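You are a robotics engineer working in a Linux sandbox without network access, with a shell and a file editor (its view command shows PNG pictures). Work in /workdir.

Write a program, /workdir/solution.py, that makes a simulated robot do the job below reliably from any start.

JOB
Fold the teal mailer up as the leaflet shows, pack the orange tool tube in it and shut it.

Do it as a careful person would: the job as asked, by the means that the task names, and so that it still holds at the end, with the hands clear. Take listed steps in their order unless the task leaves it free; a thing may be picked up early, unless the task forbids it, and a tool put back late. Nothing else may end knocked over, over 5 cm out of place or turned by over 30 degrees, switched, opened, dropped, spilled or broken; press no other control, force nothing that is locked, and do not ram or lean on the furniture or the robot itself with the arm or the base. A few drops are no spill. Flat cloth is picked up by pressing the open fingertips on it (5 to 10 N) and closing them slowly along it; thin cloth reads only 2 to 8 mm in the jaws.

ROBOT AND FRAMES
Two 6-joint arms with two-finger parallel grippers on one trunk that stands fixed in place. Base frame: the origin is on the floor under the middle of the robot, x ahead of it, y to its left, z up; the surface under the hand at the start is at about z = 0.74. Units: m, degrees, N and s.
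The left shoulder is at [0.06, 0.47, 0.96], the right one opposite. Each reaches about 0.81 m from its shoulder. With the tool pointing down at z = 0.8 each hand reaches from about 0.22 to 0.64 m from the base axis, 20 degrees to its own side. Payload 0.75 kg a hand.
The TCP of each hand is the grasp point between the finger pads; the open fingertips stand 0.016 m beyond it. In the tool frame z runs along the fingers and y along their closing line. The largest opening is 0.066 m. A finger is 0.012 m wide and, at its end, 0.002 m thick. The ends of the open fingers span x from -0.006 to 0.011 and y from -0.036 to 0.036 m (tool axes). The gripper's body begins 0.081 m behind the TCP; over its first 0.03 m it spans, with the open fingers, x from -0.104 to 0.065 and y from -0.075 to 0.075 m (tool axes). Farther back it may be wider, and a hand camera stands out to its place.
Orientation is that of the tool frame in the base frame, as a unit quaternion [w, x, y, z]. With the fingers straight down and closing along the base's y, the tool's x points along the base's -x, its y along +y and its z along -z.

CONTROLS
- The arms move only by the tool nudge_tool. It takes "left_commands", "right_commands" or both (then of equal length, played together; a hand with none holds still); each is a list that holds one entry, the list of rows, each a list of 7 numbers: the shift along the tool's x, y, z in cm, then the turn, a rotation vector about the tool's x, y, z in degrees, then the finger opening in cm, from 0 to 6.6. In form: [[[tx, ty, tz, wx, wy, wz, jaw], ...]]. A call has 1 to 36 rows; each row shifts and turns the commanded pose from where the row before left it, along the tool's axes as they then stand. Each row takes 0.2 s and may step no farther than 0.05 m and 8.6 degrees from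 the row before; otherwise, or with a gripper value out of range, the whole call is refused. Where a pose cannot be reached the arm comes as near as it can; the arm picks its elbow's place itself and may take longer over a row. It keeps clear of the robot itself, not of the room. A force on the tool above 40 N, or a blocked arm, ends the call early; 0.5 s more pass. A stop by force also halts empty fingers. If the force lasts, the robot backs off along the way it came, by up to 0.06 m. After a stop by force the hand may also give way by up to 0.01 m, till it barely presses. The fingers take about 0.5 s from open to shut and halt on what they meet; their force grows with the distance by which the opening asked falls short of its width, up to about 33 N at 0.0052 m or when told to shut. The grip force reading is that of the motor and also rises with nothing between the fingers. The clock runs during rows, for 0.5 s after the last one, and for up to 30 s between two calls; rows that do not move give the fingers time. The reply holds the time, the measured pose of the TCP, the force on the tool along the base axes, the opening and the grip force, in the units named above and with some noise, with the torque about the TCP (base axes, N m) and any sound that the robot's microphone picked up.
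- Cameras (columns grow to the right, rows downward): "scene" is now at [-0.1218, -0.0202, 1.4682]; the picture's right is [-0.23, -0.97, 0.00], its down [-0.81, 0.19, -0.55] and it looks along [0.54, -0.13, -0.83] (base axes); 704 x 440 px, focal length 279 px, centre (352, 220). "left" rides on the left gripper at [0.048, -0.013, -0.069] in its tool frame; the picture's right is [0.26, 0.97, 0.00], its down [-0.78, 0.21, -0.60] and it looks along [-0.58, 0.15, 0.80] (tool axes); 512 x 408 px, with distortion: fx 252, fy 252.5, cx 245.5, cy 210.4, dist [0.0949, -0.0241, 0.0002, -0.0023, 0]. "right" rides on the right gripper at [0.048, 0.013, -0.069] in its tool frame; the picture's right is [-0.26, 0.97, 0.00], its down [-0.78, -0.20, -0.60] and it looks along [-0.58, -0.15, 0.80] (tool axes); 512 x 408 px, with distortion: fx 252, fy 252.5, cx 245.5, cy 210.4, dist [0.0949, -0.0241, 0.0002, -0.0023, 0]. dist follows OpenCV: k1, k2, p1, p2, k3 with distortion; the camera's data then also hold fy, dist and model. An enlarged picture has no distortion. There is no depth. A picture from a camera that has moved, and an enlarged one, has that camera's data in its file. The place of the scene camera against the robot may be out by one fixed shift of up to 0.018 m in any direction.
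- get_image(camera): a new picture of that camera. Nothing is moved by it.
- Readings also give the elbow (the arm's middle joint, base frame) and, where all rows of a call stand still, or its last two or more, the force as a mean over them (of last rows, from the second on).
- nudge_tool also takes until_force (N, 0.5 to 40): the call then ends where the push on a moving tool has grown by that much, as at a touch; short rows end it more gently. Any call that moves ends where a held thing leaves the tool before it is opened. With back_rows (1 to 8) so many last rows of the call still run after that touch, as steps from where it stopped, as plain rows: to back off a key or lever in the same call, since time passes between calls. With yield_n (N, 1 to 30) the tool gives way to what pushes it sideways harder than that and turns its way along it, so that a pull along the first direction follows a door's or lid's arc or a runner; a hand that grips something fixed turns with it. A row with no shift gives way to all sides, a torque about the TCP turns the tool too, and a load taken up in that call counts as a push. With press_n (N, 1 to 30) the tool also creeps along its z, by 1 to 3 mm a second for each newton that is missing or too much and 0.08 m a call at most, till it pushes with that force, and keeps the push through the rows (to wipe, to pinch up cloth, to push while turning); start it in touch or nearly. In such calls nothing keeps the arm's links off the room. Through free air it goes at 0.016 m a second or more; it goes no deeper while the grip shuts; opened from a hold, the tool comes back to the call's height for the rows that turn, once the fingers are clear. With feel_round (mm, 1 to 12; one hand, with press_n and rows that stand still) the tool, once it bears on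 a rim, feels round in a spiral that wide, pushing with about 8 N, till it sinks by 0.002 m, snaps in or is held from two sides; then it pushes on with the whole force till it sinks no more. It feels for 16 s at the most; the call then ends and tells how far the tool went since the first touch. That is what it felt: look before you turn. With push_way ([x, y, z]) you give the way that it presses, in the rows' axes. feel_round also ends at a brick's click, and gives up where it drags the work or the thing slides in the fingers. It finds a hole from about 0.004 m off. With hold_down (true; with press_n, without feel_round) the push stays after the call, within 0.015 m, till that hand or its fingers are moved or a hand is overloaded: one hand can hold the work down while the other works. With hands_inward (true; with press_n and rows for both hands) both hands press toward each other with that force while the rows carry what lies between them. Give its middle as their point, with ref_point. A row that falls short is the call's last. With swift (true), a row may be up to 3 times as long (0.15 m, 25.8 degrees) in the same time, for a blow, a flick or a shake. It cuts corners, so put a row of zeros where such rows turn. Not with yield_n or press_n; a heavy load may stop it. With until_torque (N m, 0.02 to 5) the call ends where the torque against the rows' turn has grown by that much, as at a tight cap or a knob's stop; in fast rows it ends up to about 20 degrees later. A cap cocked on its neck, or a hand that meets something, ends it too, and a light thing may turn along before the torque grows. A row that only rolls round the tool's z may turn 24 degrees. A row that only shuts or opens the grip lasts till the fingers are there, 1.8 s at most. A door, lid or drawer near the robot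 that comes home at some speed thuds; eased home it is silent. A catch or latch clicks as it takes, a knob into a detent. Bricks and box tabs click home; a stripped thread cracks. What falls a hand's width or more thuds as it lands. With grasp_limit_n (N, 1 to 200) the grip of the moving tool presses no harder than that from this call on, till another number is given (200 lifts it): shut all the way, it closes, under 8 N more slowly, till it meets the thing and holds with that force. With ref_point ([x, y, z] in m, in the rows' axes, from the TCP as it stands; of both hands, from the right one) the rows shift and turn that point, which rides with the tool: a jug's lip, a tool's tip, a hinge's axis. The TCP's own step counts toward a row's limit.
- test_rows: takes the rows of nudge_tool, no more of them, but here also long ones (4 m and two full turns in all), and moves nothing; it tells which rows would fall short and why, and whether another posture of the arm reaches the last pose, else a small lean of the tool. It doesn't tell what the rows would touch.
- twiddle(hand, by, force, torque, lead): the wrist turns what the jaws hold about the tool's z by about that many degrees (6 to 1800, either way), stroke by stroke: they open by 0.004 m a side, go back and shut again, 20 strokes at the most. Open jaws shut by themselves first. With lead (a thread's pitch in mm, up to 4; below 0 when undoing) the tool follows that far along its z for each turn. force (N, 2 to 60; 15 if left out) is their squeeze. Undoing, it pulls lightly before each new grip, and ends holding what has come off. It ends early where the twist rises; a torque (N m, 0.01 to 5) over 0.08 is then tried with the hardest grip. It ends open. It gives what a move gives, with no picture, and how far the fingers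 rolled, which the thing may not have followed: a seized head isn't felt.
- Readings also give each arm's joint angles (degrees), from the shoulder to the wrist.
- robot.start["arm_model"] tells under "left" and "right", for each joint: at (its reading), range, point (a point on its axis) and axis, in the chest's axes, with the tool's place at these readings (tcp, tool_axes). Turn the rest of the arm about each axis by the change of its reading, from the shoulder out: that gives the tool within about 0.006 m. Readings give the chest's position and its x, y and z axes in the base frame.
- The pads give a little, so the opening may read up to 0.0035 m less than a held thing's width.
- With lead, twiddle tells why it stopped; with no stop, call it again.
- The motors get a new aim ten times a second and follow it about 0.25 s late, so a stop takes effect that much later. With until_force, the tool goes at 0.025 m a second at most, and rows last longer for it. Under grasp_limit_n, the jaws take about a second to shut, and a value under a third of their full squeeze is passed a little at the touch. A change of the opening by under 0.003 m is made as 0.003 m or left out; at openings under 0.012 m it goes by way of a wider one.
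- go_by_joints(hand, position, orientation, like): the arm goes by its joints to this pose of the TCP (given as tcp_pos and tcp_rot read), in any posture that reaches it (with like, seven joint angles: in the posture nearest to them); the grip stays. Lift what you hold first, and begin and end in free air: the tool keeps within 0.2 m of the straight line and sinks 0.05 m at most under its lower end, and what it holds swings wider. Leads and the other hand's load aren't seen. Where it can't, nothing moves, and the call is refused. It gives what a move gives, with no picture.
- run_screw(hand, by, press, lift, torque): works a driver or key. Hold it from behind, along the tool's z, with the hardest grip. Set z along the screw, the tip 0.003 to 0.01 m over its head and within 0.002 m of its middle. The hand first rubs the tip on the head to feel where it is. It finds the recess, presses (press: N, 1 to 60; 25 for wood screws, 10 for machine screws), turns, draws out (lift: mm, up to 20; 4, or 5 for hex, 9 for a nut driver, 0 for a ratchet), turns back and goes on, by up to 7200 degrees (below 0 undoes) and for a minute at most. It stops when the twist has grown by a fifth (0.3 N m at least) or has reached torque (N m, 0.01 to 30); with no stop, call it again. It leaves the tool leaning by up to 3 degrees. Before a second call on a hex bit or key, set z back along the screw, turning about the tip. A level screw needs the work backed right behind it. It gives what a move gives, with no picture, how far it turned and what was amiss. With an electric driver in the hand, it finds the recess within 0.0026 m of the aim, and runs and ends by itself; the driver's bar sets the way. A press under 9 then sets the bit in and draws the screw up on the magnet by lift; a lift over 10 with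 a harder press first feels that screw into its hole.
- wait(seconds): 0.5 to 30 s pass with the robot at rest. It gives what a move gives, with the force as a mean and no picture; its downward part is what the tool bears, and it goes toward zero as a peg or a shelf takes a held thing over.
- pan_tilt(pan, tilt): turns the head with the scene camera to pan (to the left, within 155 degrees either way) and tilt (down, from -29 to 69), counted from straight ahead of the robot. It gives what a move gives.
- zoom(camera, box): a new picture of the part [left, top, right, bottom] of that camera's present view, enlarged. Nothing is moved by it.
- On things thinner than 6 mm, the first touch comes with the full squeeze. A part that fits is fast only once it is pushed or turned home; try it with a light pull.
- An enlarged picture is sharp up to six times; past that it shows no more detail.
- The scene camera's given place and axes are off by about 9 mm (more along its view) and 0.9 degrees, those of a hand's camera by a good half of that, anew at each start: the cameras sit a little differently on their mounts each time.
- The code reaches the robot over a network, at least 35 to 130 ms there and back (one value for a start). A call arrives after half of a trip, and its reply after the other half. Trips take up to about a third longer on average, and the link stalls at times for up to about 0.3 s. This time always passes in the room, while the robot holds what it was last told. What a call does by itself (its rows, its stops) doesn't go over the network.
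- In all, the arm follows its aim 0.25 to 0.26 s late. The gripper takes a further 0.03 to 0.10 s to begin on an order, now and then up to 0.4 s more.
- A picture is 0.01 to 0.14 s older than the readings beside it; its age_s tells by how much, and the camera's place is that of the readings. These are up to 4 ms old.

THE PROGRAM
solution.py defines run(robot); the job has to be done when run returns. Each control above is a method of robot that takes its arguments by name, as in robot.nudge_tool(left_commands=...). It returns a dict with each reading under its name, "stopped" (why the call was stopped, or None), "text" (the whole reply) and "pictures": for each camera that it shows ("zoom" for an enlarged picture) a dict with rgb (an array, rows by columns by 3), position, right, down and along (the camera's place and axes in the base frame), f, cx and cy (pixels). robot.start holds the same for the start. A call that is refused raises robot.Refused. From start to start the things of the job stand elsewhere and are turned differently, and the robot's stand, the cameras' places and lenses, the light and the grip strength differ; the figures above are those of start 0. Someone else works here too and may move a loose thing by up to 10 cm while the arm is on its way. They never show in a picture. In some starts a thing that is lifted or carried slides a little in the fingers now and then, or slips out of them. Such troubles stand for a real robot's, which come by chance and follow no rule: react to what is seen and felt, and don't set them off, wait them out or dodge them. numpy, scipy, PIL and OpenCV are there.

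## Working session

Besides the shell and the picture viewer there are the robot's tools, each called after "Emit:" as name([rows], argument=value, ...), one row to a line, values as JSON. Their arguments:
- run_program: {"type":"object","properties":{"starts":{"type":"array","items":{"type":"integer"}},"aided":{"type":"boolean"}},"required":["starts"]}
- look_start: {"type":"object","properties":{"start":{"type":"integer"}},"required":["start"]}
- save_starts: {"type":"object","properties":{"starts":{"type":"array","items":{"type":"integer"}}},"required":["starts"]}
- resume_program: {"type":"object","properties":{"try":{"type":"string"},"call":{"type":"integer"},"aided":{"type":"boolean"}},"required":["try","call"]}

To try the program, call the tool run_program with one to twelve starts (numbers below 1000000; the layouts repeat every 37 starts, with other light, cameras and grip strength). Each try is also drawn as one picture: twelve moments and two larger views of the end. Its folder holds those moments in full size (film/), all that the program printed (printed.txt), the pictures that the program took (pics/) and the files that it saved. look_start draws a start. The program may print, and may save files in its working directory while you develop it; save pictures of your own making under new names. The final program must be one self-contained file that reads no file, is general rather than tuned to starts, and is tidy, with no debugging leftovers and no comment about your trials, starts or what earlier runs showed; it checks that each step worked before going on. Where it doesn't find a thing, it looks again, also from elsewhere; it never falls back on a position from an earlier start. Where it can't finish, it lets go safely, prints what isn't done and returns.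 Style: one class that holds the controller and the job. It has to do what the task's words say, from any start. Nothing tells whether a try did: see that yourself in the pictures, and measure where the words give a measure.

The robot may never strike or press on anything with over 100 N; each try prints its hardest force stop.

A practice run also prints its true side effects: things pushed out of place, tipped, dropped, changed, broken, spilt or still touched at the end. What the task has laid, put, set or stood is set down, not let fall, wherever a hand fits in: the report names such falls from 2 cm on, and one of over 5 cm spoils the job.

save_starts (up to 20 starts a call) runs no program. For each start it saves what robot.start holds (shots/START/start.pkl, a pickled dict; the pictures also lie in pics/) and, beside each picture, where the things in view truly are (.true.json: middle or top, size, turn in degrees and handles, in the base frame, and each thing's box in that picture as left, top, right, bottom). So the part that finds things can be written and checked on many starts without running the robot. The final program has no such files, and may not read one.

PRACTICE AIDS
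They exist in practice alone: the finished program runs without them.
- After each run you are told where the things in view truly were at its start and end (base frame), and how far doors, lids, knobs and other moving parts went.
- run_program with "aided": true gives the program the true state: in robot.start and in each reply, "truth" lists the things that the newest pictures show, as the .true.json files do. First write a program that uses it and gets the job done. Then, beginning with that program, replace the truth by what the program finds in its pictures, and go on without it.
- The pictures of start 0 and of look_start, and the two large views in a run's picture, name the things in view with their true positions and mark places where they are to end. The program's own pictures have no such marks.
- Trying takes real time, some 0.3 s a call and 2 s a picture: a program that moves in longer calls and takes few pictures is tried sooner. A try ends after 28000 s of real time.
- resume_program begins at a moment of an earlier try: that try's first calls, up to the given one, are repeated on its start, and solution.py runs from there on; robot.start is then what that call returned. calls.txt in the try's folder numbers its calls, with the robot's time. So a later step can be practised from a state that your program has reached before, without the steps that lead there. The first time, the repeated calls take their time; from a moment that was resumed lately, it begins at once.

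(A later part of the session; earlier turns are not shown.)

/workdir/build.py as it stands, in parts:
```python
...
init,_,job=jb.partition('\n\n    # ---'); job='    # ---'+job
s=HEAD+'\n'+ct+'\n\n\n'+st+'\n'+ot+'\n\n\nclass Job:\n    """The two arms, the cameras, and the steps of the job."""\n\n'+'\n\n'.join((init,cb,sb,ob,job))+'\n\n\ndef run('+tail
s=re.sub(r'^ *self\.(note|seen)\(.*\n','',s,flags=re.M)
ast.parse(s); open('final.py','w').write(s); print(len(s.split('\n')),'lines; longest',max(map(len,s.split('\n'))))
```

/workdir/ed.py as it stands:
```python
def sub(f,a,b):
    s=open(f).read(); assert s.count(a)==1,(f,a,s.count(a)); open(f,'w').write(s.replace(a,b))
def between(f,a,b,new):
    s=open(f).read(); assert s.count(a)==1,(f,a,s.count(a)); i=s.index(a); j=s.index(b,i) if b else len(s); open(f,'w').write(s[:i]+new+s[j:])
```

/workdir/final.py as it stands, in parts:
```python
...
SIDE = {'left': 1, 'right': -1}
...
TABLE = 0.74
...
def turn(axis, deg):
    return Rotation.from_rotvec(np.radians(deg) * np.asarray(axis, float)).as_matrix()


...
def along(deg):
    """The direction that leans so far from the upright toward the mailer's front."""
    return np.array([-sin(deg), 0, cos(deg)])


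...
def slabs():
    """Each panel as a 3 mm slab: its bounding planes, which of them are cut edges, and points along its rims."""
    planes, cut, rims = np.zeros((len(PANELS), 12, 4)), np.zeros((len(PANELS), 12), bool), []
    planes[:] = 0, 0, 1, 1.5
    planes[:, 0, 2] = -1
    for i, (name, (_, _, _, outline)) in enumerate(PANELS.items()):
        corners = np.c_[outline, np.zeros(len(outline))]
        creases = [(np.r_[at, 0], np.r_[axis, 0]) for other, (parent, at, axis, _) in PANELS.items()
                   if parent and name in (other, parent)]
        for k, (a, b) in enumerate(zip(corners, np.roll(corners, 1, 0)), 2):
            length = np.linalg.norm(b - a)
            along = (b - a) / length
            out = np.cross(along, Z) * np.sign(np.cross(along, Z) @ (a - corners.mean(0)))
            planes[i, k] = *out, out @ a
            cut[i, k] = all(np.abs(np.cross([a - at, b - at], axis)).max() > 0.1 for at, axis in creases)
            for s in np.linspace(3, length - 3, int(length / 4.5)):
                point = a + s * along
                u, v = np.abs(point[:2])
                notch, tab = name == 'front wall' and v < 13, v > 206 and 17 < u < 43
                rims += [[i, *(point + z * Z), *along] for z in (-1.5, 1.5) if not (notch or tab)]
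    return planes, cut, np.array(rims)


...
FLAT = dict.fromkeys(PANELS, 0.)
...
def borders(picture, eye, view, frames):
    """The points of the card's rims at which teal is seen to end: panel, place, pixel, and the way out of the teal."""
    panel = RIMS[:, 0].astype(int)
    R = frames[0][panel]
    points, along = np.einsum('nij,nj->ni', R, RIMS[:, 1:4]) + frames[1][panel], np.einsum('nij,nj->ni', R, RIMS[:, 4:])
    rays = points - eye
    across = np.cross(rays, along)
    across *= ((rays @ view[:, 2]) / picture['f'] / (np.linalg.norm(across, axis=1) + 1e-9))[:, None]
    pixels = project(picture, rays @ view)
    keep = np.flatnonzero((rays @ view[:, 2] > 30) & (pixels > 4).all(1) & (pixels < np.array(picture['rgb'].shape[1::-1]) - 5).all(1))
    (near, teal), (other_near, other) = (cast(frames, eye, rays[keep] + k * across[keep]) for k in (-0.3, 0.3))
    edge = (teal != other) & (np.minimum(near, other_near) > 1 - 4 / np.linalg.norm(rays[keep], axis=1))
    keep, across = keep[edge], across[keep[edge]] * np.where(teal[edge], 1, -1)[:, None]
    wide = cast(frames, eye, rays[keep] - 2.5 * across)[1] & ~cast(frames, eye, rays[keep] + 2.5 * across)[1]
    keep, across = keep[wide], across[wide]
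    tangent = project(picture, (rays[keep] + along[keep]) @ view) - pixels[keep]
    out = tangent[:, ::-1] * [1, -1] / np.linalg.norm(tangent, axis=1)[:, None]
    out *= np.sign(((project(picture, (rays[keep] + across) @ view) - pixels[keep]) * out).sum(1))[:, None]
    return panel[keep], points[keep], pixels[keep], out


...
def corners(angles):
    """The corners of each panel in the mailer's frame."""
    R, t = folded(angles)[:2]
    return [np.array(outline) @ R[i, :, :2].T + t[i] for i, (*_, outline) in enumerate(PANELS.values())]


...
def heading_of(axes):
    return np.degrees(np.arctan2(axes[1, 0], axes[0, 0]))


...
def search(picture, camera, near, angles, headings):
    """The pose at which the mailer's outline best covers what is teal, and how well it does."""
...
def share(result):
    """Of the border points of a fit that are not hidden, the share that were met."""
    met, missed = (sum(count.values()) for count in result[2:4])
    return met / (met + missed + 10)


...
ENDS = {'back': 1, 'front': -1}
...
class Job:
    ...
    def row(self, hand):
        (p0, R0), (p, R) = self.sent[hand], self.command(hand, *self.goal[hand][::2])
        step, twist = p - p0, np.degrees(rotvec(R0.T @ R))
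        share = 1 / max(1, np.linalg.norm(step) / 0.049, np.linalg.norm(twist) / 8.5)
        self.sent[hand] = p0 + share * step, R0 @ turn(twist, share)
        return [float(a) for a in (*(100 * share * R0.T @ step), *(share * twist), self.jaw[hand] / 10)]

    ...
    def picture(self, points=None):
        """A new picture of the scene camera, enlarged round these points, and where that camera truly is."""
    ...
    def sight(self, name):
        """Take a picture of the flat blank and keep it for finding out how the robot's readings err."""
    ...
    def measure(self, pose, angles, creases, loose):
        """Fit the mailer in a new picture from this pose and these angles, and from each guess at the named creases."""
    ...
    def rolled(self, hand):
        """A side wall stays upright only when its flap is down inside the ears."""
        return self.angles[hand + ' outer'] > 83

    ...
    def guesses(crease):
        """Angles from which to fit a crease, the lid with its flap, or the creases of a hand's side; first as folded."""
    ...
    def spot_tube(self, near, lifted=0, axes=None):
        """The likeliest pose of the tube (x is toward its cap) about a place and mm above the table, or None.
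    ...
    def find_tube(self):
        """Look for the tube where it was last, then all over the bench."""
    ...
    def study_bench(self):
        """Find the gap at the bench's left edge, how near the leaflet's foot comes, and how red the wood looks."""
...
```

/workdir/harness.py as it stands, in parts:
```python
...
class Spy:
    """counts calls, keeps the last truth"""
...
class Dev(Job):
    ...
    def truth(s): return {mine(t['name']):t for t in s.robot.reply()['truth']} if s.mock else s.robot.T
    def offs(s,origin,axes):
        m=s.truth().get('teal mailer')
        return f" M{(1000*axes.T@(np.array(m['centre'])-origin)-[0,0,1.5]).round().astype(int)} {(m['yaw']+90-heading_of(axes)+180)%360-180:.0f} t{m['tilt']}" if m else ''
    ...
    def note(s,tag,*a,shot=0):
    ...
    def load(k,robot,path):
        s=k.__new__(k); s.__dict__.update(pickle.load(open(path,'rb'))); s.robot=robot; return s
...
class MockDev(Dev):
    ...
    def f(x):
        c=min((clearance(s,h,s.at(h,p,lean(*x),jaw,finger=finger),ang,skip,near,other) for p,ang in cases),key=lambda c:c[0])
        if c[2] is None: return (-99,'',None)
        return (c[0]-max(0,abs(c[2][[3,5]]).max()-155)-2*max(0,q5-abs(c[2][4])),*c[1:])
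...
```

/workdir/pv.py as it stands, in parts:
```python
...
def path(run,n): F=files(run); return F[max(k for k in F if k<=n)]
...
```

```bash
cd /workdir && sed -n 1130,1460p final.py
```

```text
            self.reach({hand: [self.at(hand, (-26, v, z), self.astride(5, 11), 30) for v, z in ((190, 130), (90, 75))]}, near=-UPRIGHT)
            self.move({hand: [self.at(hand, (-26, 90, 23), self.astride(5, 11), 30)]}, 60)
        else:
            self.tabs[hand] = 0
            if self.angles[hand + ' outer'] < 25:
                self.raise_side(hand)
            else:
                self.reach({hand: [self.roller(hand, 25, 16, 0, (0, 0), s=75, tilt=60, jaw=50)]}, near=-UPRIGHT)
            self.roll_side(hand)
        self.latch_side(hand)
        self.tabs[hand] += self.clicks - clicks
        self.let_go(OTHER[hand])

    def raise_side(self, hand):
        """Pry the flap's end up, reach under it and stand the outer wall up."""
        flat = lambda v, z: self.at(hand, (-10, v, z), self.astride(57, 0), 66, finger=-1)

        def way(a, tilt, gap=0, r=42):
            p = np.array([-10, 93.5, 1.5]) + turn(X, a) @ [0, r, -2.5 - gap]
            return self.at(hand, p, self.astride(tilt, 0), 66, finger=-1)

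        self.pry(hand, (0, 150), 56.5, 55, self.astride(15, 0), -UPRIGHT)
        self.move({hand: [flat(235, 40)]}, 80)
        self.look(hand)
        if self.angles[hand + ' top'] + self.angles[hand + ' inner'] + 2 * self.angles[hand + ' outer'] < 5:
            raise RuntimeError(f'the {hand} flap did not come up')
        self.move({hand: [flat(222, 6)]}, 80)
        self.move({hand: [flat(205, 3), flat(190, 4), flat(170, 10), flat(150, 14), flat(135, 14)]}, 40, 1)
        self.move({hand: [way(45, 50), way(65, 44), way(84, 36)]}, 40, 5)
        self.move({hand: [way(60, 40), way(40, 44), way(40, 44, 6), way(40, 50, 18, 125)]}, 80)

    def roll_side(self, hand):
        """Roll the flap over the ears and down inside them."""
        way = lambda *a, **k: self.roller(hand, *a, **k)
        self.move({hand: [way(25, 16, 0, (0, 0), s=75, tilt=60, jaw=50), way(31, 16, 0, (0, 0), s=40, tilt=64, jaw=50)]}, 80)
        for a in ((58, 28, 0, (-2, 0)), (74, 48, 0, (-3, -1))):
            self.move({hand: [way(*a, s=40, tilt=64, jaw=52)]}, 40, 1, 20)
        for a in ((85, 75, 44, (-5, -2)), (87, 110, 38, (-5, -4)), (87, 140, 25, (-5, -4)), (88, 158, 17, (-4, -1))):
            self.move({hand: [way(*a)]}, 30, 1, 20)
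            if self.miss(hand) > 13:
                raise RuntimeError(f'the {hand} flap has caught on the ears')

    def latch_side(self, hand):
        """Pinch the doubled wall, so that its tabs stand over their slots, then press its top till they click in."""
        def way(z, push=0, jaw=0, u=-26, v=90, tilt=5):
            return self.at(hand, (u, v, z), self.astride(tilt, 11), jaw, push * Z)

        for enough in (9.3, 9.3, 9.8, 10.3, 10.3):
            self.move({hand: [way(20, 1)]}, 30, 3, grasp_limit_n=200)
            width = self.width(hand)
            if width < enough:
                break
            v = 96 - width / 2      # the tabs rub on the floor; leaning the jaws outward lifts the inner wall off it
            self.move({hand: [way(21, 1, v=v, tilt=np.clip(width + 1, 13, 19))]}, 30, 2, 20)
            self.move({hand: [way(21, 1, v=v)]}, 30, 1, 20, grasp_limit_n=8)
        self.move({hand: [way(18, -6), way(15, -17)]}, 20, 3, grasp_limit_n=10)
        self.move({hand: [way(15, -6), way(15, 0, 26)]}, hold=1, grasp_limit_n=200)
        top = lambda z, push=0: way(z, push, 0, -15, 87.5, 8)
        self.move({hand: [way(70, 0, 26), top(68)]}, 80, 1)
        self.move({hand: [top(57, -4), top(56, -18)]}, 30, 4)
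        self.move({hand: [top(57), top(75)]}, 50)
        self.leave(hand, up=30)

    # ------------------------------------------------------------ the tube

    def take_tube(self, hand, R):
        """Grip the tube across its middle."""
        place = self.tube[0]
        way = lambda back, jaw: (place + 0.011 * Z - back / 1000 * R[:, 2], R, jaw, 0 * Z)
        self.reach({hand: [way(110, 56), way(60, 56)]})
        seen = self.spot_tube(place)
        if seen and np.linalg.norm(seen[0] - place) > 0.012 and np.linalg.norm(self.doubted - place) > 0.006:
            self.doubted = place      # if it is found here again, the hand has only hidden a part of it
            raise RuntimeError('the tube may have been moved')
        self.move({hand: [way(0, 56)]}, 60, 1)
        self.move({hand: [way(0, 0)]}, hold=4)

    def carry(self, hand, way, speed=100):
        for point in way:
            if self.width(hand) < 20:
                raise RuntimeError('the tube is not in the jaws')
            self.move({hand: [point]}, speed, 1)

    def park_tube(self):
        """Carry the tube, just above the bench, out of the blank's way; the right hand passes it on if need be."""
        (place, axes), heading = self.tube, heading_of(self.tube[1])
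        leanings = sorted(product(range(0, 56, 5), (0, 8, -8, 15, -15)), key=lambda a: a[0] + 2 * abs(a[1]))
        for hand, goal in (('left', self.parking), ('right', np.array([0.38, 0.02, TABLE]))):
            for (pitch, side), azimuth, swing in product(leanings, (heading, heading + 180), (30, 0, 60, -30)):
                R = turn(axes[:, 0], side) @ lean(azimuth, pitch, azimuth + 180 * (pitch > 20))
                point = lambda p, z, share=0: (p + z / 1000 * Z, turn(Z, share * swing * SIDE[hand]) @ R, 0, 0 * Z)
                way = [point(place, 36), point(np.minimum(place, [0.45, 1, 1]), 36), point(goal, 36, 1), point(goal, 18, 1)]
                if cos(azimuth) < 0.3 and self.within_reach(hand, [point(place - 0.11 * R[:, 2], 11), point(place, 11), *way]):
                    self.take_tube(hand, R)
                    self.carry(hand, way)
                    self.carry(hand, [point(goal, 10, 1)], 30)
                    self.tube = goal, axes
                    tip, R, _ = self.goal[hand]
                    self.move({hand: [(tip, R, 45, 0 * Z), (tip, R, 45, 0 * Z), (tip - 0.04 * R[:, 2], R, 45, 0 * Z)]}, 80)
                    return self.leave(hand, up=40)
        raise RuntimeError('the tube is out of reach')

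    def in_box(self, u, v, z, jaw=0):
        return self.at('left', (u, v, z), lean(170, 12, -90), jaw)

    def pack_tube(self):
        """Bring the tube over the box, and see how it sits in the jaws before it goes in."""
        R = lean(0, 0, (heading_of(self.tube[1]) + 155) % 180 - 155)
        self.take_tube('left', R)
        self.carry('left', [self.rise('left', 15), self.in_box(-30, 290, 40), self.in_box(-35, 230, 90), self.in_box(-25, 0, 90)])
        tip, turned = self.true_tip('left')
        self.tube = self.tube[0], turned @ R.T @ self.tube[1]
        seen = self.spot_tube(np.array([*tip[:2], TABLE]), 1000 * (tip[2] - TABLE) - 11, self.tube[1])
        self.look()
        v = np.clip(1000 * (tip - seen[0]) @ self.axes[:, 1], -40, 40) if seen else 0
        self.carry('left', [self.in_box(-20, v, 80), self.in_box(-9, v, 35)], 60)
        self.lay_tube(v)

    def centre_tube(self):
        """Shift the tube to the middle of the box, where the lid's wings pass its ends."""
        u, v, _ = 1000 * (self.tube[0] - self.origin) @ self.axes
        self.approach({'left': [self.in_box(-40, 170, 130, 38), self.in_box(-30, v, 100, 38)]})
        self.move({'left': [self.in_box(u - 3, v, 65, 38), self.in_box(u, v, 17, 38)]}, 50, 1)
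        self.move({'left': [self.in_box(u, v, 17)]}, hold=3)
        self.carry('left', [self.in_box(u, v, 23), self.in_box(-9, 0, 23)], 30)
        self.lay_tube(0, 17)

    def lay_tube(self, v, z=14):
        self.carry('left', [self.in_box(-9, v, z)], 30)
        self.tube = self.origin, self.tube[1]
        self.move({'left': [self.in_box(-9, v, z, 33)]}, hold=2)
        self.move({'left': [self.in_box(-12, v, 65, 33), self.in_box(-30, 0, 100, 33), self.in_box(-40, 170, 130, 33)]}, 100)
        self.leave('left', up=10)

    # ------------------------------------------------------------- the lid

    def fold_wing(self, hand):
        """With the lid's top in the other hand, sweep the wing forward with one finger and pinch it to the lid."""
        holder, R = OTHER[hand], turn(-Y, 90) @ turn(Z, -15) @ lean(90, 90)
        top = lambda v, z, jaw, push=0, u=57: self.at(holder, (u, v, z), lean(90, 38, 90), jaw, -push * Z)
        way = lambda n, out, jaw, z=122, push=0: self.at(hand, (56.5 - n, 82.5 + out, z), R, jaw, -push * Y, -1)
        self.approach({holder: [top(140, 250, 50), top(20, 232, 50)]})
        self.move({holder: [top(-15, 167, 50)]}, 80)
        self.move({holder: [top(-15, 167, 0)]}, hold=3)
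        self.move({holder: [top(-15, 167, 0, 4, 66), top(-15, 166, 0, 9, 70)]}, hold=1)
        if self.width(holder) < 1:
            raise RuntimeError('the lid is not in the jaws')
        self.holder = holder
        self.reach({hand: [way(-18, 120, 0, 160), way(-20, 70, 0, 135)]}, near=-UPRIGHT)
        for n, out, jaw, push in ((-18, 34, 0, 0), (2, 34, 14, 0), (16, 28, 30, 2), (24, 17, 42, 3), (25, 4, 46, 4),
                                  (22, -10, 44, 5), (15, -20, 36, 5)):
            self.move({hand: [way(n, out, jaw, push=push)]}, 35, 1)
        self.move({hand: [way(-5, -24, 0, push=3)]}, hold=3)
        self.robot.wait(seconds=2)
        self.move({hand: [way(14, -22, 36), way(22, 10, 40, 124), way(20, 70, 40, 140)]}, 60)
        self.leave(hand, up=30)
        self.move({holder: [top(-15, 167, 0), top(-15, 167, 30), top(20, 232, 30), top(140, 250, 30)]}, 80)
        self.holder = None
        self.leave(holder, up=1)

    def shut_lid(self):
        self.hold('right', (-5, 90, 57), (95, 35, 90), 13)
        self.look('lid')
        lid = self.angles['lid']
        if lid < 15 and self.angles['tuck'] < 30:
            self.fold_tuck('left')
            self.tilt_lid('left')
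        else:
            self.reach({'left': [self.at('left', (-10, v, 230), lean(90, 25, -90), 50) for v in (150, -10)]})
            if lid < 62:
                self.catch_lid('left', lid)
        if lid < 62:
            self.lead_lid('left')
        self.press_lid('left')
        self.let_go('right')

    def fold_tuck(self, hand):
        """Bend the tuck flap forward in the jaws; it must stay springy, for its push on the front wall keeps the lid shut."""
        def way(tuck, tool, jaw, push=0, gap=0, r=33):
            p = 109.3 * Z + r * along(tuck) + (2 + gap) * along(tuck - 90)
            return self.at(hand, p + [56.5, 20, 54.7], turn(-Y, tool) @ lean(90, 19, -90), jaw, -push * p / np.linalg.norm(p), 1)

        self.reach({hand: [self.at(hand, (50, 150, 245), lean(90, 19, -90), 40), way(0, 0, 40, gap=18, r=68)]})
        self.move({hand: [way(0, 0, 40, gap=18)]}, 80)
        self.move({hand: [way(0, 0, 0, gap=-1)]}, hold=3)
        if self.width(hand) < 1:
            raise RuntimeError('the tuck flap is not in the jaws')
        self.move({hand: [way(tuck, tool, 0, push) for tuck, tool, push in (
            (15, 20, 3), (40, 45, 8), (70, 65, 10), (90, 72, 12), (105, 76, 14))]}, 30, 8, 20)
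        self.move({hand: [way(55, 55, 0), way(50, 50, 24, gap=9), way(50, 50, 24, gap=9, r=70), way(15, 15, 0, r=70)]}, 50)

    def on_lid(self, hand, p, tilt, jaw, push, finger):
        """A fingertip's corner at p from the lid's crease, the tool leaning so far to the front."""
        side = np.interp(tilt, (0, 22), (30, 8))
        return self.at(hand, p + [56.5, -10, 54.7] + 5.3 * sin(side) * along(tilt), turn(-Y, tilt) @ lean(90, side, -90), jaw, push, finger)

    def wedge(self, hand, lid, tuck, push=0, gap=0, spare=0, r=35):
        """One fingertip on the lid and the other on its tuck flap, at these crease angles."""
        tilt = np.clip(lid + tuck / 2 - 90, 0, 28)
        p = 109.3 * along(lid) + r * along(lid + tuck) + (1.5 + gap) * along(lid + tuck - 90)
        jaw = min((p @ along(lid + 90) + 1.5) / cos(lid - tilt) - 1.4 + spare, 66)
        return self.on_lid(hand, p + 0.8 * along(tilt + 90), tilt, jaw, -push * p / np.linalg.norm(p), -1)

    def tilt_lid(self, hand):
        """Get astride the upright lid's top, close its tuck flap and tip the two forward."""
        self.move({hand: [self.wedge(hand, 0, tuck, gap=6, spare=20, r=r) for tuck, r in ((21, 66), (28, 40))]}, 60)
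        self.follow(hand, [self.wedge(hand, *a) for a in (
            (3, 50, 1, 0, 14, 40), (6, 66, 2, 0, 12, 40), (8, 84, 4, 0, 10, 38), (8, 100, 4, 0, 5),
            (12, 108, 4), (22, 108, 4), (33, 108, 4), (44, 110, 4))], rounds=0)

    def catch_lid(self, hand, lid):
        """Push a half-shut lid to a known angle with one finger, then close its tuck flap with the other."""
        way = lambda a, up=0: self.on_lid(hand, 95 * along(a) + 2 * along(a - 90) + up * Z, 0, 56, 0 * Z, 1)
        arc = np.linspace(max(lid - 20, 0), 54, 4)
        self.move({hand: [way(arc[0], 45), *map(way, arc)]}, 50, 1)
        self.follow(hand, [self.wedge(hand, 54, tuck, 3, r=30) for tuck in (75, 90, 103)], rounds=0)

    def lead_lid(self, hand):
        """Lead lid and tuck flap down together, till the flap's end is inside the front wall."""
        for lid, tuck, r in ((54, 113, 35), (61, 113, 35), (67, 111, 33), (71, 109, 30), (74, 106, 25)):
            way = self.wedge(hand, lid, tuck, 4, r=r)
            self.follow(hand, [way], rounds=1)
            if self.miss(hand) > 12 or self.width(hand) > way[2] + 10:
                raise RuntimeError('the tuck flap has missed the box')

    def press_lid(self, hand):
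        """Lift the front finger off the tuck flap and over the front wall, while the other one pushes the lid home."""
        for a, r, tilt, jaw, force in ((75, 79, 12, 36, 2), (77, 84, 5, 50, 3), (84, 86, 4, 56, 4), (90, 86, 4, 56, 9)):
            way = self.on_lid(hand, r * along(a) + 2 * along(a - 90), tilt, jaw, force * along(a + 90), 1)
            self.move({hand: [way]}, 30, 1 if a < 90 else 10, trim=0.5)
            if self.true_tip(hand)[0][2] - way[0][2] > 0.014:
                raise RuntimeError('the lid is stuck')
        self.move({hand: [self.rise(hand, 1), self.rise(hand, 50)]}, 40)
        self.leave(hand)

    # ------------------------------------------------------------- the job

    def survey(self):
        for hand in SIDE:
            self.jump(hand, self.home(hand, REST))
        self.find_blank(range(-180, 180, 5))
        self.calibrate((WIDE_VIEWS, UPRIGHT))
        self.study_bench()
        self.parking = np.array([0.49, min(self.gap + 0.24, 0.41), TABLE])

    def refine(self):
        self.calibrate((WIDE_VIEWS + CLOSE_VIEWS, UPRIGHT), (FLIPPED_VIEWS, -UPRIGHT))
        self.calibrated = True

    def lane(self, edge, least):
        """The y nearest the middle at which a finger prying at this edge keeps off the gap in the bench."""
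        return min((y for y in np.arange(least, 0.1, 0.002) if not -0.016 < self.gap - y - edge < 0.025), key=abs)

    def placing(self, x, y, slack=1):
        """The step that slides the mailer to this place, or None if it lies there."""
        if (np.abs(self.misplaced(x, y)) > slack * np.array([10, 6, 3])).any():
            return 'slide the mailer', lambda: self.slide(x, y), ()

    def next_step(self):
        """What to do next, going by the last look: its name, its action and the creases that it may move."""
        angles = self.angles
        if not self.packed:
            self.find_tube()
            u, v, _ = np.abs(1000 * (self.tube[0] - self.origin) @ self.axes)
            if all(map(self.rolled, SIDE)) and u < 45 and v < 30:
                if v > 5.5 and self.tries['centre the tube'] < 3:
                    return 'centre the tube', self.centre_tube, ()
                self.packed = True
            elif np.linalg.norm(self.tube[0] - self.parking) > 0.03:
                return 'put the tube aside', self.park_tube, ()
        for end, x in (('back', np.clip(self.foot - 0.285, 0.28, 0.345)), ('front', 0.42)):
            self.stands[end] = max(self.stands[end], angles[end + ' wall'])
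            if self.stands[end] < (83 if end == 'back' else 85):
                return (self.placing(x, self.lane(0.144, -0.03)) or (not self.calibrated and ('measure the arms', self.refine, ()))
                        or (f'raise the {end} wall', lambda: self.fold_wall(end), (end + ' wall', f'left {end} ear', f'right {end} ear')))
        home = 0.385, self.lane(0.2065, max(self.gap - 0.27, 0))
        for hand, end in product(SIDE, ENDS):
            wall, ear = end + ' wall', f'{hand} {end} ear'
            if angles[ear] < 80 and angles[hand + ' outer'] < 25:
                name = f'ease the {wall} for the {ear}'
                if not 70 < angles[wall] < 89.5 and self.tries[name] < 4:
                    to = 95 if angles[wall] < 84 else 78 - 12 * self.tries[name]
                    return self.placing(*home, 1.5) or (name, lambda: self.nudge_wall(end, to), (wall,))
                return self.placing(*home, 1.5) or (f'fold the {ear}', lambda: self.fold_ear(hand, end), (ear,))
        for hand in SIDE:
            if self.rolled(hand) and self.tabs[hand] < 2 and self.tries[f'latch the {hand} side'] < 3:
                return self.placing(*home, 3) or (f'latch the {hand} side', lambda: self.fold_side(hand), (hand,))
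            if not self.rolled(hand):
                name, tried = f'bring the back wall upright for the {hand} side', self.tries[f'fold the {hand} side']
                if step := self.placing(*home, 3 if tried else 1.3 if hand == 'left' else 2):
                    return step
                if angles['back wall'] < (84 if tried else 85.5) and self.tries[name] < min(2 + tried, 5):
                    return name, lambda: self.nudge_wall('back', 94), ('back wall',)
                return f'fold the {hand} side', lambda: self.fold_side(hand), (hand,)
        for hand in SIDE:
            if angles[hand + ' wing'] < 85 and angles['lid'] < 20:
                return self.placing(*home, 2.5) or (f'fold the {hand} wing', lambda: self.fold_wing(hand), (hand + ' wing', hand))
        if not self.packed:
            return self.placing(*home, 2.5) or ('pack the tube', self.pack_tube, ())
        if angles['lid'] < 88:
            return self.placing(*home, 2.5) or ('shut the lid', self.shut_lid, ('lid',))

    def work(self):
        while step := self.next_step():
            name, act, creases = step
            self.tries[name] += 1
            if self.tries[name] > (24 if name == 'slide the mailer' else 7):
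                raise RuntimeError(f'could not {name}')
            try:
                act()
            except (RuntimeError, self.robot.Refused) as trouble:
                print(f'While trying to {name}: {trouble}')
                self.back_off()
            self.end = 1
            self.look(*creases)


def run(robot):
    job = Job(robot)
    try:
        job.survey()
        job.work()
        print('The mailer is folded, packed and shut.')
    except (RuntimeError, robot.Refused) as trouble:
        print(f'The job is not finished: {trouble}.')
        job.back_off()
```

```bash
cd /workdir && cat ed.py && cat harness.py && cat stub.py && grep -n "def look" -A 26 see.py && grep -n "def find_blank" -A 10 see.py && grep -n "def find_tube" -A 14 see.py && sed -n 1,30p job.py && tail -32 job.py && ls runs/079_start37/*.pkl
```

```text
def sub(f,a,b):
    s=open(f).read(); assert s.count(a)==1,(f,a,s.count(a)); open(f,'w').write(s.replace(a,b))
def between(f,a,b,new):
    s=open(f).read(); assert s.count(a)==1,(f,a,s.count(a)); i=s.index(a); j=s.index(b,i) if b else len(s); open(f,'w').write(s[:i]+new+s[j:])
import sys,pickle,os,time,traceback; sys.path.insert(0,'/workdir')
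import numpy as np
from job import *
import job,ops,see
np.set_printoptions(precision=3,suppress=True,linewidth=200)
ab=lambda k:''.join(w[0] for w in k.split())
def mine(n):
    n=n.replace('teal mailer ','')
    for a,b in(('outer wall','outer'),('wall top','top'),('inner wall','inner'),('lid wing','wing'),('tuck flap','tuck')): n=n.replace(a,b)
    return n
class Spy:
    """counts calls, keeps the last truth"""
    def __init__(s,robot,n=0): s.r=robot; s.start=robot.start; s.Refused=robot.Refused; s.n=n; s.T={}; s.pics=0; s.heard=''; s.t=0; s.log=open('log.txt','a',buffering=1); s.top=0
    def __getattr__(s,name):
        f=getattr(s.r,name)
        def call(**k):
            try: r=f(**k)
            except s.Refused as e: s.log.write(f'REFUSED {name} {e}\n'); raise
            finally: s.n+=1
            s.t=r.get('t',s.t)
            if r.get('pictures'): s.T={mine(t['name']):t for t in r.get('truth',[])}; s.pics+=1
            s.heard+=''.join(' '+l for l in r.get('text','').split('\n') if l.startswith('heard'))
            for h in SIDE:
                F=np.array(r.get(h+'_contact_force',[0]))
                if np.linalg.norm(F)>31: s.log.write(f"#{s.n} {s.t:.0f}s FORCE {h[0]} {F.round().astype(int)}\n")
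            if r.get('stopped') and 'left the tool' not in r['stopped']: s.log.write(f"STOP #{s.n} {r['stopped'][:150]}\n")
            return r
        return call
class Dev(Job):
    mock=False; qh=None; shots=True; until=None; only=None; view={}
    def out(s,t):
        if s.mock: print(t)
        else: s.robot.log.write(f'#{s.robot.n} {s.robot.t:.0f}s {t}{s.robot.heard}\n'); s.robot.heard=''
    def truth(s): return {mine(t['name']):t for t in s.robot.reply()['truth']} if s.mock else s.robot.T
    def offs(s,origin,axes):
        m=s.truth().get('teal mailer')
        return f" M{(1000*axes.T@(np.array(m['centre'])-origin)-[0,0,1.5]).round().astype(int)} {(m['yaw']+90-heading_of(axes)+180)%360-180:.0f} t{m['tilt']}" if m else ''
    def seen(s,best):
        T=s.truth(); A=best[1]; t=f"look {1000*best[0][0][0]:.0f} {1000*best[0][0][1]:.0f} {heading_of(best[0][1]):.0f} sh{share(best):.2f} n{sum(best[2].values()):.0f}"+s.offs(*best[0])+' |'
        for n in PANELS:
            tr=T.get(n,{}).get('now')
            if abs(A[n])>4 or tr is not None and abs(tr)>4: t+=f" {ab(n)}={A[n]:.0f}"+(f"({tr:.0f})" if tr is not None and abs(tr-A[n])>1.5 else '' if tr is not None else '?')
        s.out(t)
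    def note(s,tag,*a,shot=0):
        if tag.startswith('STEP') and s.until and s.until(s,tag[5:]): raise StopIteration
        if tag=='DONE':
            if not s.mock: s.save(f'c{s.robot.n}')
            return
        if tag=='tipped' and not s.mock: s.save(f'c{s.robot.n}'); s.out('saved')
        if s.only and tag not in s.only and not tag.startswith('STEP'): return
        t=f"{tag} {' '.join(f'{x:.1f}' for x in a)}"
        if tag=='tube':
            x=s.truth().get('orange tool tube')
            if x: t+=f" true {1000*x['centre'][0]:.0f} {1000*x['centre'][1]:.0f} {x['yaw']:.0f} z{1000*x['centre'][2]-740:.0f} t{x['tilt']}"
        if shot and s.shots or s.mock:
            if not s.mock:
                tips=[s.true_tip(h)[0] for h in SIDE]; P=[s.origin+s.axes@c for c in block((-.06,-.09,0),(.06,.09,.05))]+[p+d for p in tips if np.linalg.norm(p-s.origin)<0.42 and p[2]<0.97 for d in block([-.03]*3,[.03]*3)]
                s.picture(np.array(P))
            t+=' | '+' '.join(f"{ab(k)}={x['now']:.0f}" for k,x in sorted(s.truth().items()) if k in PANELS and abs(x.get('now',0))>2.5)+' |'+s.offs(s.origin,s.axes)
        for h in SIDE:
            if s.goal[h][0][2]>0.97 or abs(s.goal[h][0][1])>0.33 or tag in('tube','adjust','bench'): continue
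            e=1000*s.axes.T@(s.true_tip(h)[0]-s.goal[h][0])
            if np.linalg.norm(e)>3.5: t+=f' {h[0]}err{e.round().astype(int)}'
        if s.mock:
            t+=' '+s.robot.report()+(' '+str(np.degrees(s.goal[s.qh][2]).round().astype(int)) if s.qh else '')
            if shot: s.robot.shot(tag,**s.view)
        s.out(t)
    def save(s,name):
        d={k:v for k,v in s.__dict__.items() if k not in('robot','until')}; d['sights']=[] if s.calibrated else s.sights; d['reply']={k:v for k,v in s.reply.items() if k!='pictures'}
        pickle.dump(d,open(name+'.pkl','wb'))
    @classmethod
    def load(k,robot,path):
        s=k.__new__(k); s.__dict__.update(pickle.load(open(path,'rb'))); s.robot=robot; return s
def go(robot,state=None,until=None,shots=True,before=None):
    """whole job, or from a saved state 'runs/NNN_startX/cN'"""
    r=Spy(robot,int(state.split('/c')[-1]) if state else 0); s=Dev.load(r,f'/workdir/{state}.pkl') if state else Dev(r); s.until=until; s.shots=shots
    try:
        if not state: s.survey(); s.note('DONE')
        if before: before(s)
        s.work(); print('FINISHED',r.t)
    except StopIteration: print('until',r.n)
    except (RuntimeError,robot.Refused) as e: print('FAILED',e); s.back_off()
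    print({k:v for k,v in s.tries.items() if v>1})
class MockDev(Dev):
    mock=True; DROOP=0
    def look(s,*c,**k):
        T=s.truth(); t=T['teal mailer']; s.origin=np.array([*t['centre'][:2],0.74]); s.axes=turn(Z,t['yaw']+90); s.angles.update({k:x['now'] for k,x in T.items() if 'now' in x})
    def spot_tube(s,near,lifted=0,axes=None):
        t=s.truth()['orange tool tube']; return (np.array([*t['centre'][:2],0.74]),turn(Z,t['yaw']))
    def find_tube(s): s.tube=s.spot_tube(0)
def mocked(view={},gap=0.218,foot=0.62,**kw):
    import mock
    r=mock.Mock(foot=foot,**kw); s=MockDev(r); s.view=view; s.gap=gap; s.foot=foot; s.parking=np.array([0.49,min(gap+.24,.41),.74]); s.calibrated=True
    for h in SIDE: s.jump(h,s.home(h,REST))
    s.look(); s.find_tube(); return s
def clearance(s,h,way,ang={},skip=(),near=None,other=True):
    """least gap (mm) of the hand at a waypoint to the things of the surrogate"""
    import mujoco
    r=s.robot; m=r.m
    if not hasattr(r,'d2'): r.d2=mujoco.MjData(m)
    d=r.d2; d.qpos[:]=r.d.qpos
    try: q=s.solve(h,way[0],way[1],np.array([0,.5,1.3,0,1.5,0]) if near is None else near)
    except RuntimeError: return -99,'reach',None
    d.qpos[r.ai[h]:r.ai[h]+8]=[*q,way[2]/2000,way[2]/2000]
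    for n,i in zip(r.N,r.qa):
        for k in(n,n.split(' ',1)[-1]):
            if k in ang: d.qpos[i]=np.radians(ang[k])
    mujoco.mj_kinematics(m,d); best=(40,'')
    for g in r.G[h]:
        for o in r.O+(r.G[OTHER[h]] if other else []):
            if 'finger' in r.names[g] and r.names[o] in skip: continue
            if r.names[o]!='table' and np.linalg.norm(d.geom_xpos[g]-d.geom_xpos[o])>m.geom_rbound[g]+m.geom_rbound[o]+0.04: continue
            e=1000*mujoco.mj_geomDistance(m,d,g,o,0.04,None)
            if 'finger' in r.names[g]: e=e*3+6
            if e<best[0] and e not in(0,6): best=(e,r.names[g].split()[1]+'|'+r.names[o])
    return round(best[0]),best[1],np.degrees(q).round().astype(int)
def leans(s,h,cases,azs,tilts,rolls,jaw=0,finger=0,n=6,skip=('floor',),other=False):
    res=[]
    for az in azs:
      for tilt in tilts:
        for roll in rolls:
            c=min((clearance(s,h,s.at(h,p,lean(az,tilt,roll),jaw,finger=finger),ang,skip,other=other) for p,ang in cases),key=lambda c:c[0])
            if c[2] is not None and abs(c[2][[3,5]]).max()<160 and abs(c[2][4])>20 and c[2][2]>45: res.append((c[0],az,tilt,roll,c[1],c[2]))
    res.sort(key=lambda r:-r[0])
    for r in res[:n]: print('  ',*r)
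def best(s,h,cases,x0,jaw=0,finger=0,skip=('floor','table'),flip=False,n=250,sig=(12,4,15),other=False,q5=18):
    """local random search of (az,tilt,roll)"""
    rng=np.random.default_rng(0); near=np.array([0,.5,1.3,0,-20 if flip else 20,0])
    def f(x):
        c=min((clearance(s,h,s.at(h,p,lean(*x),jaw,finger=finger),ang,skip,near,other) for p,ang in cases),key=lambda c:c[0])
        if c[2] is None: return (-99,'',None)
        return (c[0]-max(0,abs(c[2][[3,5]]).max()-155)-2*max(0,q5-abs(c[2][4])),*c[1:])
    x=np.array(x0,float); b=f(x)
    for i in range(n):
        y=(x+rng.normal(size=3)*sig*rng.choice([.3,1,2])).round(); c=f(y)
        if c[0]>=b[0]: x,b=y,c
    print('  ',b[0],x.astype(int),*b[1:]); return x
import sys; sys.path.insert(0,'/workdir')
from harness import *
def run(robot):
    go(robot)
419:    def look(self, *creases):
420-        """Measure where the mailer is and how it is folded; the named creases may stand at any angle."""
421-        loose = {name for crease in creases for name in self.guesses(crease)[0]}
422-        best = self.measure((self.origin, self.axes), self.angles, creases, loose)
423-        if share(best) < (0.75 if creases else 0.6):
424-            view, headings = self.picture(), heading_of(self.axes) + np.arange(-45, 46, 5)
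425-            shapes = [self.angles] + [{**self.angles, **self.guesses(crease)[0]} for crease in creases[:1]]
426-            best = max(best, *(self.measure(search(*view, self.origin, shape, headings)[0], shape, creases, loose)
427-                               for shape in shapes), key=merit)
428-            if share(best) < 0.55:
429-                raise RuntimeError('the mailer is not to be seen')
430-        (origin, axes), angles, spread = best[0], best[1], dict(zip(PANELS, np.diag(best[4])[6:]))
431-        self.origin, self.axes = np.array([*origin[:2], TABLE]), turn(Z, heading_of(axes))
432-        self.angles.update({name: angles[name] for name in PANELS if name in loose or spread[name] < 2})
433-        for hand in filter(self.rolled, SIDE):
434-            self.angles.update({hand + ' top': 92, hand + ' inner': 87})
435-        if 'lid' in loose and angles['lid'] > 48:
436-            self.angles['lid'] = lid_angle(*best[5], (origin, axes))
437-            self.note('lid', self.angles['lid'])
438-
439-    def rolled(self, hand):
440-        """A side wall stays upright only when its flap is down inside the ears."""
441-        return self.angles[hand + ' outer'] > 83
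442-
443-    @staticmethod
444-    def guesses(crease):
445-        """Angles from which to fit a crease, the lid with its flap, or the creases of a hand's side; first as folded."""
317:    def find_blank(self, headings):
318-        """Search the whole bench for the flat mailer, turning the head if need be."""
319-        for pan in (0, 25, -25):
320-            if pan != self.pan:
321-                self.pan, self.reply = pan, self.robot.pan_tilt(pan=pan, tilt=55)
322-            (self.origin, self.axes), score = search(*self.picture(), self.origin, FLAT, headings)
323-            if score > 0.4:
324-                return
325-        raise RuntimeError('the mailer is not to be seen')
326-
327-    def sight(self, name):
464:    def find_tube(self):
465-        """Look for the tube where it was last, then all over the bench."""
466-        places = [np.array([x, y, TABLE]) for x in (0.5, 0.3) for y in (0.12, 0.4, -0.2)]
467-        for near in [self.tube[0], *places] if self.tube else places:
468-            boxed = all(map(self.rolled, SIDE)) and np.linalg.norm(near - self.origin) < 0.04
469-            pose = self.spot_tube(near, 3, self.tube[1]) if boxed else self.spot_tube(near)
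470-            if pose and np.linalg.norm(pose[0] - near) > 0.05:
471-                pose = self.spot_tube(pose[0])
472-            if pose:
473-                self.tube = pose
474-                return
475-        raise RuntimeError('the tube is not to be seen')
476-
477-    def study_bench(self):
478-        """Find the gap at the bench's left edge, how near the leaflet's foot comes, and how red the wood looks."""
from ops import *


class Job(Ops):
    def __init__(self, robot):
        self.robot, self.reply = robot, robot.start
        self.fault = dict(left=np.zeros(18), right=np.zeros(18), scene=np.zeros(6))
        self.sights, self.places, self.wide, self.pan = [], [], None, None
        self.jaw = {h: self.width(h) for h in SIDE}
        self.sent, self.goal, self.push, self.drift, self.trim = {}, {}, {}, {}, {}
        self.origin, self.axes, self.angles = np.array([0.3, 0, TABLE]), np.eye(3), dict(FLAT)
        self.end = 1      # -1 mirrors the waypoints from the back of the mailer to its front
        self.tube = self.gap = self.foot = self.wood = self.parking = None
        self.calibrated = self.packed = False
        self.overfold = dict(back=149, front=150)      # how far each end wall is pressed over
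        self.stands = dict(back=0, front=0)            # the most upright that it has stood by itself
        self.doubted = np.zeros(3)                     # where the tube last seemed to have left its place
        self.holder = None                             # the hand that holds the mailer down
        self.clicks, self.tabs, self.tries = 0, Counter(), Counter()
        self.resync()

    # ------------------------------------------------------------- the job

    def survey(self):
        for hand in SIDE:
            self.jump(hand, self.home(hand, REST))
        self.find_blank(range(-180, 180, 5))
        self.calibrate((WIDE_VIEWS, UPRIGHT))
        self.study_bench()
        self.parking = np.array([0.49, min(self.gap + 0.24, 0.41), TABLE])
                return self.placing(*home, 2.5) or (f'fold the {hand} wing', lambda: self.fold_wing(hand), (hand + ' wing', hand))
        if not self.packed:
            return self.placing(*home, 2.5) or ('pack the tube', self.pack_tube, ())
        if angles['lid'] < 88:
            return self.placing(*home, 2.5) or ('shut the lid', self.shut_lid, ('lid',))

    def work(self):
        while step := self.next_step():
            name, act, creases = step
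            self.tries[name] += 1
            self.note('STEP ' + name)
            if self.tries[name] > (24 if name == 'slide the mailer' else 7):
                raise RuntimeError(f'could not {name}')
            try:
                act()
            except (RuntimeError, self.robot.Refused) as trouble:
                print(f'While trying to {name}: {trouble}')
                self.back_off()
            self.end = 1
            self.look(*creases)
            self.note('DONE')


def run(robot):
    job = Job(robot)
    try:
        job.survey()
        job.work()
        print('The mailer is folded, packed and shut.')
    except (RuntimeError, robot.Refused) as trouble:
        print(f'The job is not finished: {trouble}.')
        job.back_off()
runs/079_start37/c131.pkl
runs/079_start37/c161.pkl
runs/079_start37/c177.pkl
runs/079_start37/c19.pkl
runs/079_start37/c219.pkl
runs/079_start37/c243.pkl
runs/079_start37/c259.pkl
runs/079_start37/c287.pkl
runs/079_start37/c306.pkl
runs/079_start37/c325.pkl
runs/079_start37/c34.pkl
runs/079_start37/c344.pkl
runs/079_start37/c363.pkl
runs/079_start37/c391.pkl
runs/079_start37/c419.pkl
runs/079_start37/c447.pkl
runs/079_start37/c466.pkl
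runs/079_start37/c50.pkl
runs/079_start37/c523.pkl
runs/079_start37/c580.pkl
runs/079_start37/c607.pkl
runs/079_start37/c634.pkl
runs/079_start37/c655.pkl
runs/079_start37/c712.pkl
runs/079_start37/c87.pkl
```

```bash
cd /workdir && cp see.py see_v10.py && cp job.py job_v10.py && cp ctl.py ctl_v10.py && cp final.py final_v10.py && sed -n 405,419p see.py && python3 - <<'E'
from ed import *
between('see.py',"    def find_blank(self, headings):","    def sight(self, name):",'''    def turn_head(self, pan):
        """Turn the head, and with it the error of the camera on its mount."""
        if pan != self.pan:
            self.fault['scene'][3:] = turn(Z, pan - (self.pan or 0)) @ self.fault['scene'][3:]
            self.pan, self.reply = pan, self.robot.pan_tilt(pan=pan, tilt=55)
            self.picture()

    def seek(self, thing, find):
        """Look for a thing with the head as it stands, then with it turned to either side."""
        pan = self.pan
        for by in (0, 20, -20):
            self.turn_head(pan + by)
            found = find()
            self.turn_head(pan)
            if found:
                return found
        raise RuntimeError(f'the {thing} is not to be seen')

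    def find_blank(self, headings):
        """Search the whole bench for the flat mailer, turning the head if need be."""
        for pan in (0, 25, -25):
            self.turn_head(pan)
            (self.origin, self.axes), score = search(*self.picture(), self.origin, FLAT, headings)
            if score > 0.4:
                return
        raise RuntimeError('the mailer is not to be seen')

''')
between('see.py',"    def look(self, *creases):","        (origin, axes), angles, spread = best[0]",'''    def locate(self, creases, loose):
        """Fit the mailer where it was last, else wherever it may have gone; None if no fit is good."""
        best = self.measure((self.origin, self.axes), self.angles, creases, loose)
        if share(best) < (0.75 if creases else 0.6):
            view, headings = self.picture(), heading_of(self.axes) + np.arange(-45, 46, 5)
            shapes = [self.angles] + [{**self.angles, **self.guesses(crease)[0]} for crease in creases[:1]]
            best = max(best, *(self.measure(search(*view, self.origin, shape, headings)[0], shape, creases, loose)
                               for shape in shapes), key=merit)
        return best if share(best) >= 0.55 else None

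    def look(self, *creases):
        """Measure where the mailer is and how it is folded; the named creases may stand at any angle."""
        loose = {name for crease in creases for name in self.guesses(crease)[0]}
        best = self.seek('mailer', lambda: self.locate(creases, loose))
''')
between('see.py',"    def find_tube(self):","    def study_bench(self):",'''    def find_tube(self):
        """Look for the tube where it was last, then all over the bench; None if it is nowhere."""
        places = [np.array([x, y, TABLE]) for x in (0.5, 0.3) for y in (0.12, 0.4, -0.2)]
        for near in [self.tube[0], *places] if self.tube else places:
            boxed = all(map(self.rolled, SIDE)) and np.linalg.norm(near - self.origin) < 0.04
            pose = self.spot_tube(near, 3, self.tube[1]) if boxed else self.spot_tube(near)
            if pose and np.linalg.norm(pose[0] - near) > 0.05:
                pose = self.spot_tube(pose[0])
            if pose:
                return pose

''')
sub('job.py',"            self.find_tube()\n","            self.tube = self.seek('tube', self.find_tube)\n")
sub('job.py',"""            self.note('DONE')

""","""            self.note('DONE')

    def undone(self):
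        \"\"\"The parts of the job that are still open, going by the last look.\"\"\"
        angles = self.angles
        done = {'raising the end walls': min(self.stands.values()) >= 83,
                'folding the ears in': all(self.rolled(h) or angles[f'{h} {end} ear'] >= 80 for h, end in product(SIDE, ENDS)),
                'folding the side walls': all(map(self.rolled, SIDE)),
                'folding the wings': all(angles[h + ' wing'] >= 85 for h in SIDE),
                'packing the tube': self.packed, 'shutting the lid': angles['lid'] >= 88}
        return [part for part in done if not done[part]]

""")
sub('job.py',"""print(f'The job is not finished: {trouble}.')""","""print(f'Giving up: {trouble}. Not done: {", ".join(job.undone())}.')""")
sub('job.py',"""raise RuntimeError(f'could not {name}')""","""raise RuntimeError(f'it is not possible to {name}')""")
# names that shadowed module functions
sub('see.py',"""            along = (b - a) / length
            out = np.cross(along, Z) * np.sign(np.cross(along, Z) @ (a - corners.mean(0)))""","""            way = (b - a) / length
            out = np.cross(way, Z) * np.sign(np.cross(way, Z) @ (a - points.mean(0)))""")
sub('see.py',"corners = np.c_[outline, np.zeros(len(outline))]","points = np.c_[outline, np.zeros(len(outline))]")
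sub('see.py',"zip(corners, np.roll(corners, 1, 0))","zip(points, np.roll(points, 1, 0))")
sub('see.py',"point = a + s * along","point = a + s * way")
sub('see.py',"*(point + z * Z), *along]","*(point + z * Z), *way]")
sub('see.py',"    points, along = np.einsum","    points, ways = np.einsum")
sub('see.py',"across = np.cross(rays, along)","across = np.cross(rays, ways)")
sub('see.py',"(rays[keep] + along[keep])","(rays[keep] + ways[keep])")
sub('ctl.py',"""        share = 1 / max(1,""","""        part = 1 / max(1,""")
sub('ctl.py',"p0 + share * step, R0 @ turn(twist, share)","p0 + part * step, R0 @ turn(twist, part)")
sub('ctl.py',"(*(100 * share * R0.T @ step), *(share * twist),","(*(100 * part * R0.T @ step), *(part * twist),")
sub('ops.py',"point = lambda p, z, share=0: (p + z / 1000 * Z, turn(Z, share * swing","point = lambda p, z, part=0: (p + z / 1000 * Z, turn(Z, part * swing")
sub('harness.py',"    def find_tube(s): s.tube=s.spot_tube(0)","    def find_tube(s): s.tube=s.spot_tube(0); return s.tube\n    def seek(s,t,f): return f()")
E
python3 build.py && OMP_NUM_THREADS=1 python3 - <<'E'
import final, final_v10, numpy as np
print(np.array_equal(final.RIMS,final_v10.RIMS), np.array_equal(final.PLANES,final_v10.PLANES), np.array_equal(final.CUT,final_v10.CUT))
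E
python3 -m pyflakes final.py 2>&1 | head; diff final.py final_v10.py | grep -c '^[<>]'; grep -n "find_tube" *.py | grep -v "_v\|^t[0-9]"
```

```text
        self.adjust()

    def measure(self, pose, angles, creases, loose):
        """Fit the mailer in a new picture from this pose and these angles, and from each guess at the named creases."""
        view, doubt = self.picture(self.extent(pose)), doubts([8, 8, 0.3, 0.2, 0.2, 2.5], 3, loose)
        best = fit(*view, pose, angles, doubt)
        for crease in creases:
            pose, angles = best[:2]
            best = max(best, *(fit(*view, pose, {**angles, **guess}, doubt, (12, 7, 4, 3))
                               for guess in self.guesses(crease)), key=merit)
        best = fit(*view, *best[:2], doubts([4, 4, 0.3, 0.2, 0.2, 1], 2), (4, 3, 3))
        self.seen(best)
        return *best, view

    def look(self, *creases):
1484 lines; longest 142
True True True
python3.13: No module named pyflakes
82
final.py:813:    def find_tube(self):
final.py:1410:            self.tube = self.seek('tube', self.find_tube)
harness.py:90:    def find_tube(s): s.tube=s.spot_tube(0); return s.tube
harness.py:96:    s.look(); s.find_tube(); return s
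job.py:49:            self.tube = self.seek('tube', self.find_tube)
see.py:484:    def find_tube(self):
```

```bash
cd /workdir && cat > solution.py <<'E'
import sys; sys.path.insert(0,'/workdir')
from harness import *
def run(robot):
    r=Spy(robot,87); s=Dev.load(r,'/workdir/runs/079_start37/c87.pkl')
    for pan in (0,20,-20,0):
        s.turn_head(pan); s.look(); p=s.find_tube()
        x=s.truth().get('orange tool tube')
        print(pan, s.offs(s.origin,s.axes), p and (1000*(p[0]-x['centre'])).round() if x else None)
    print(s.undone())
E
```

```text
(no output)
```

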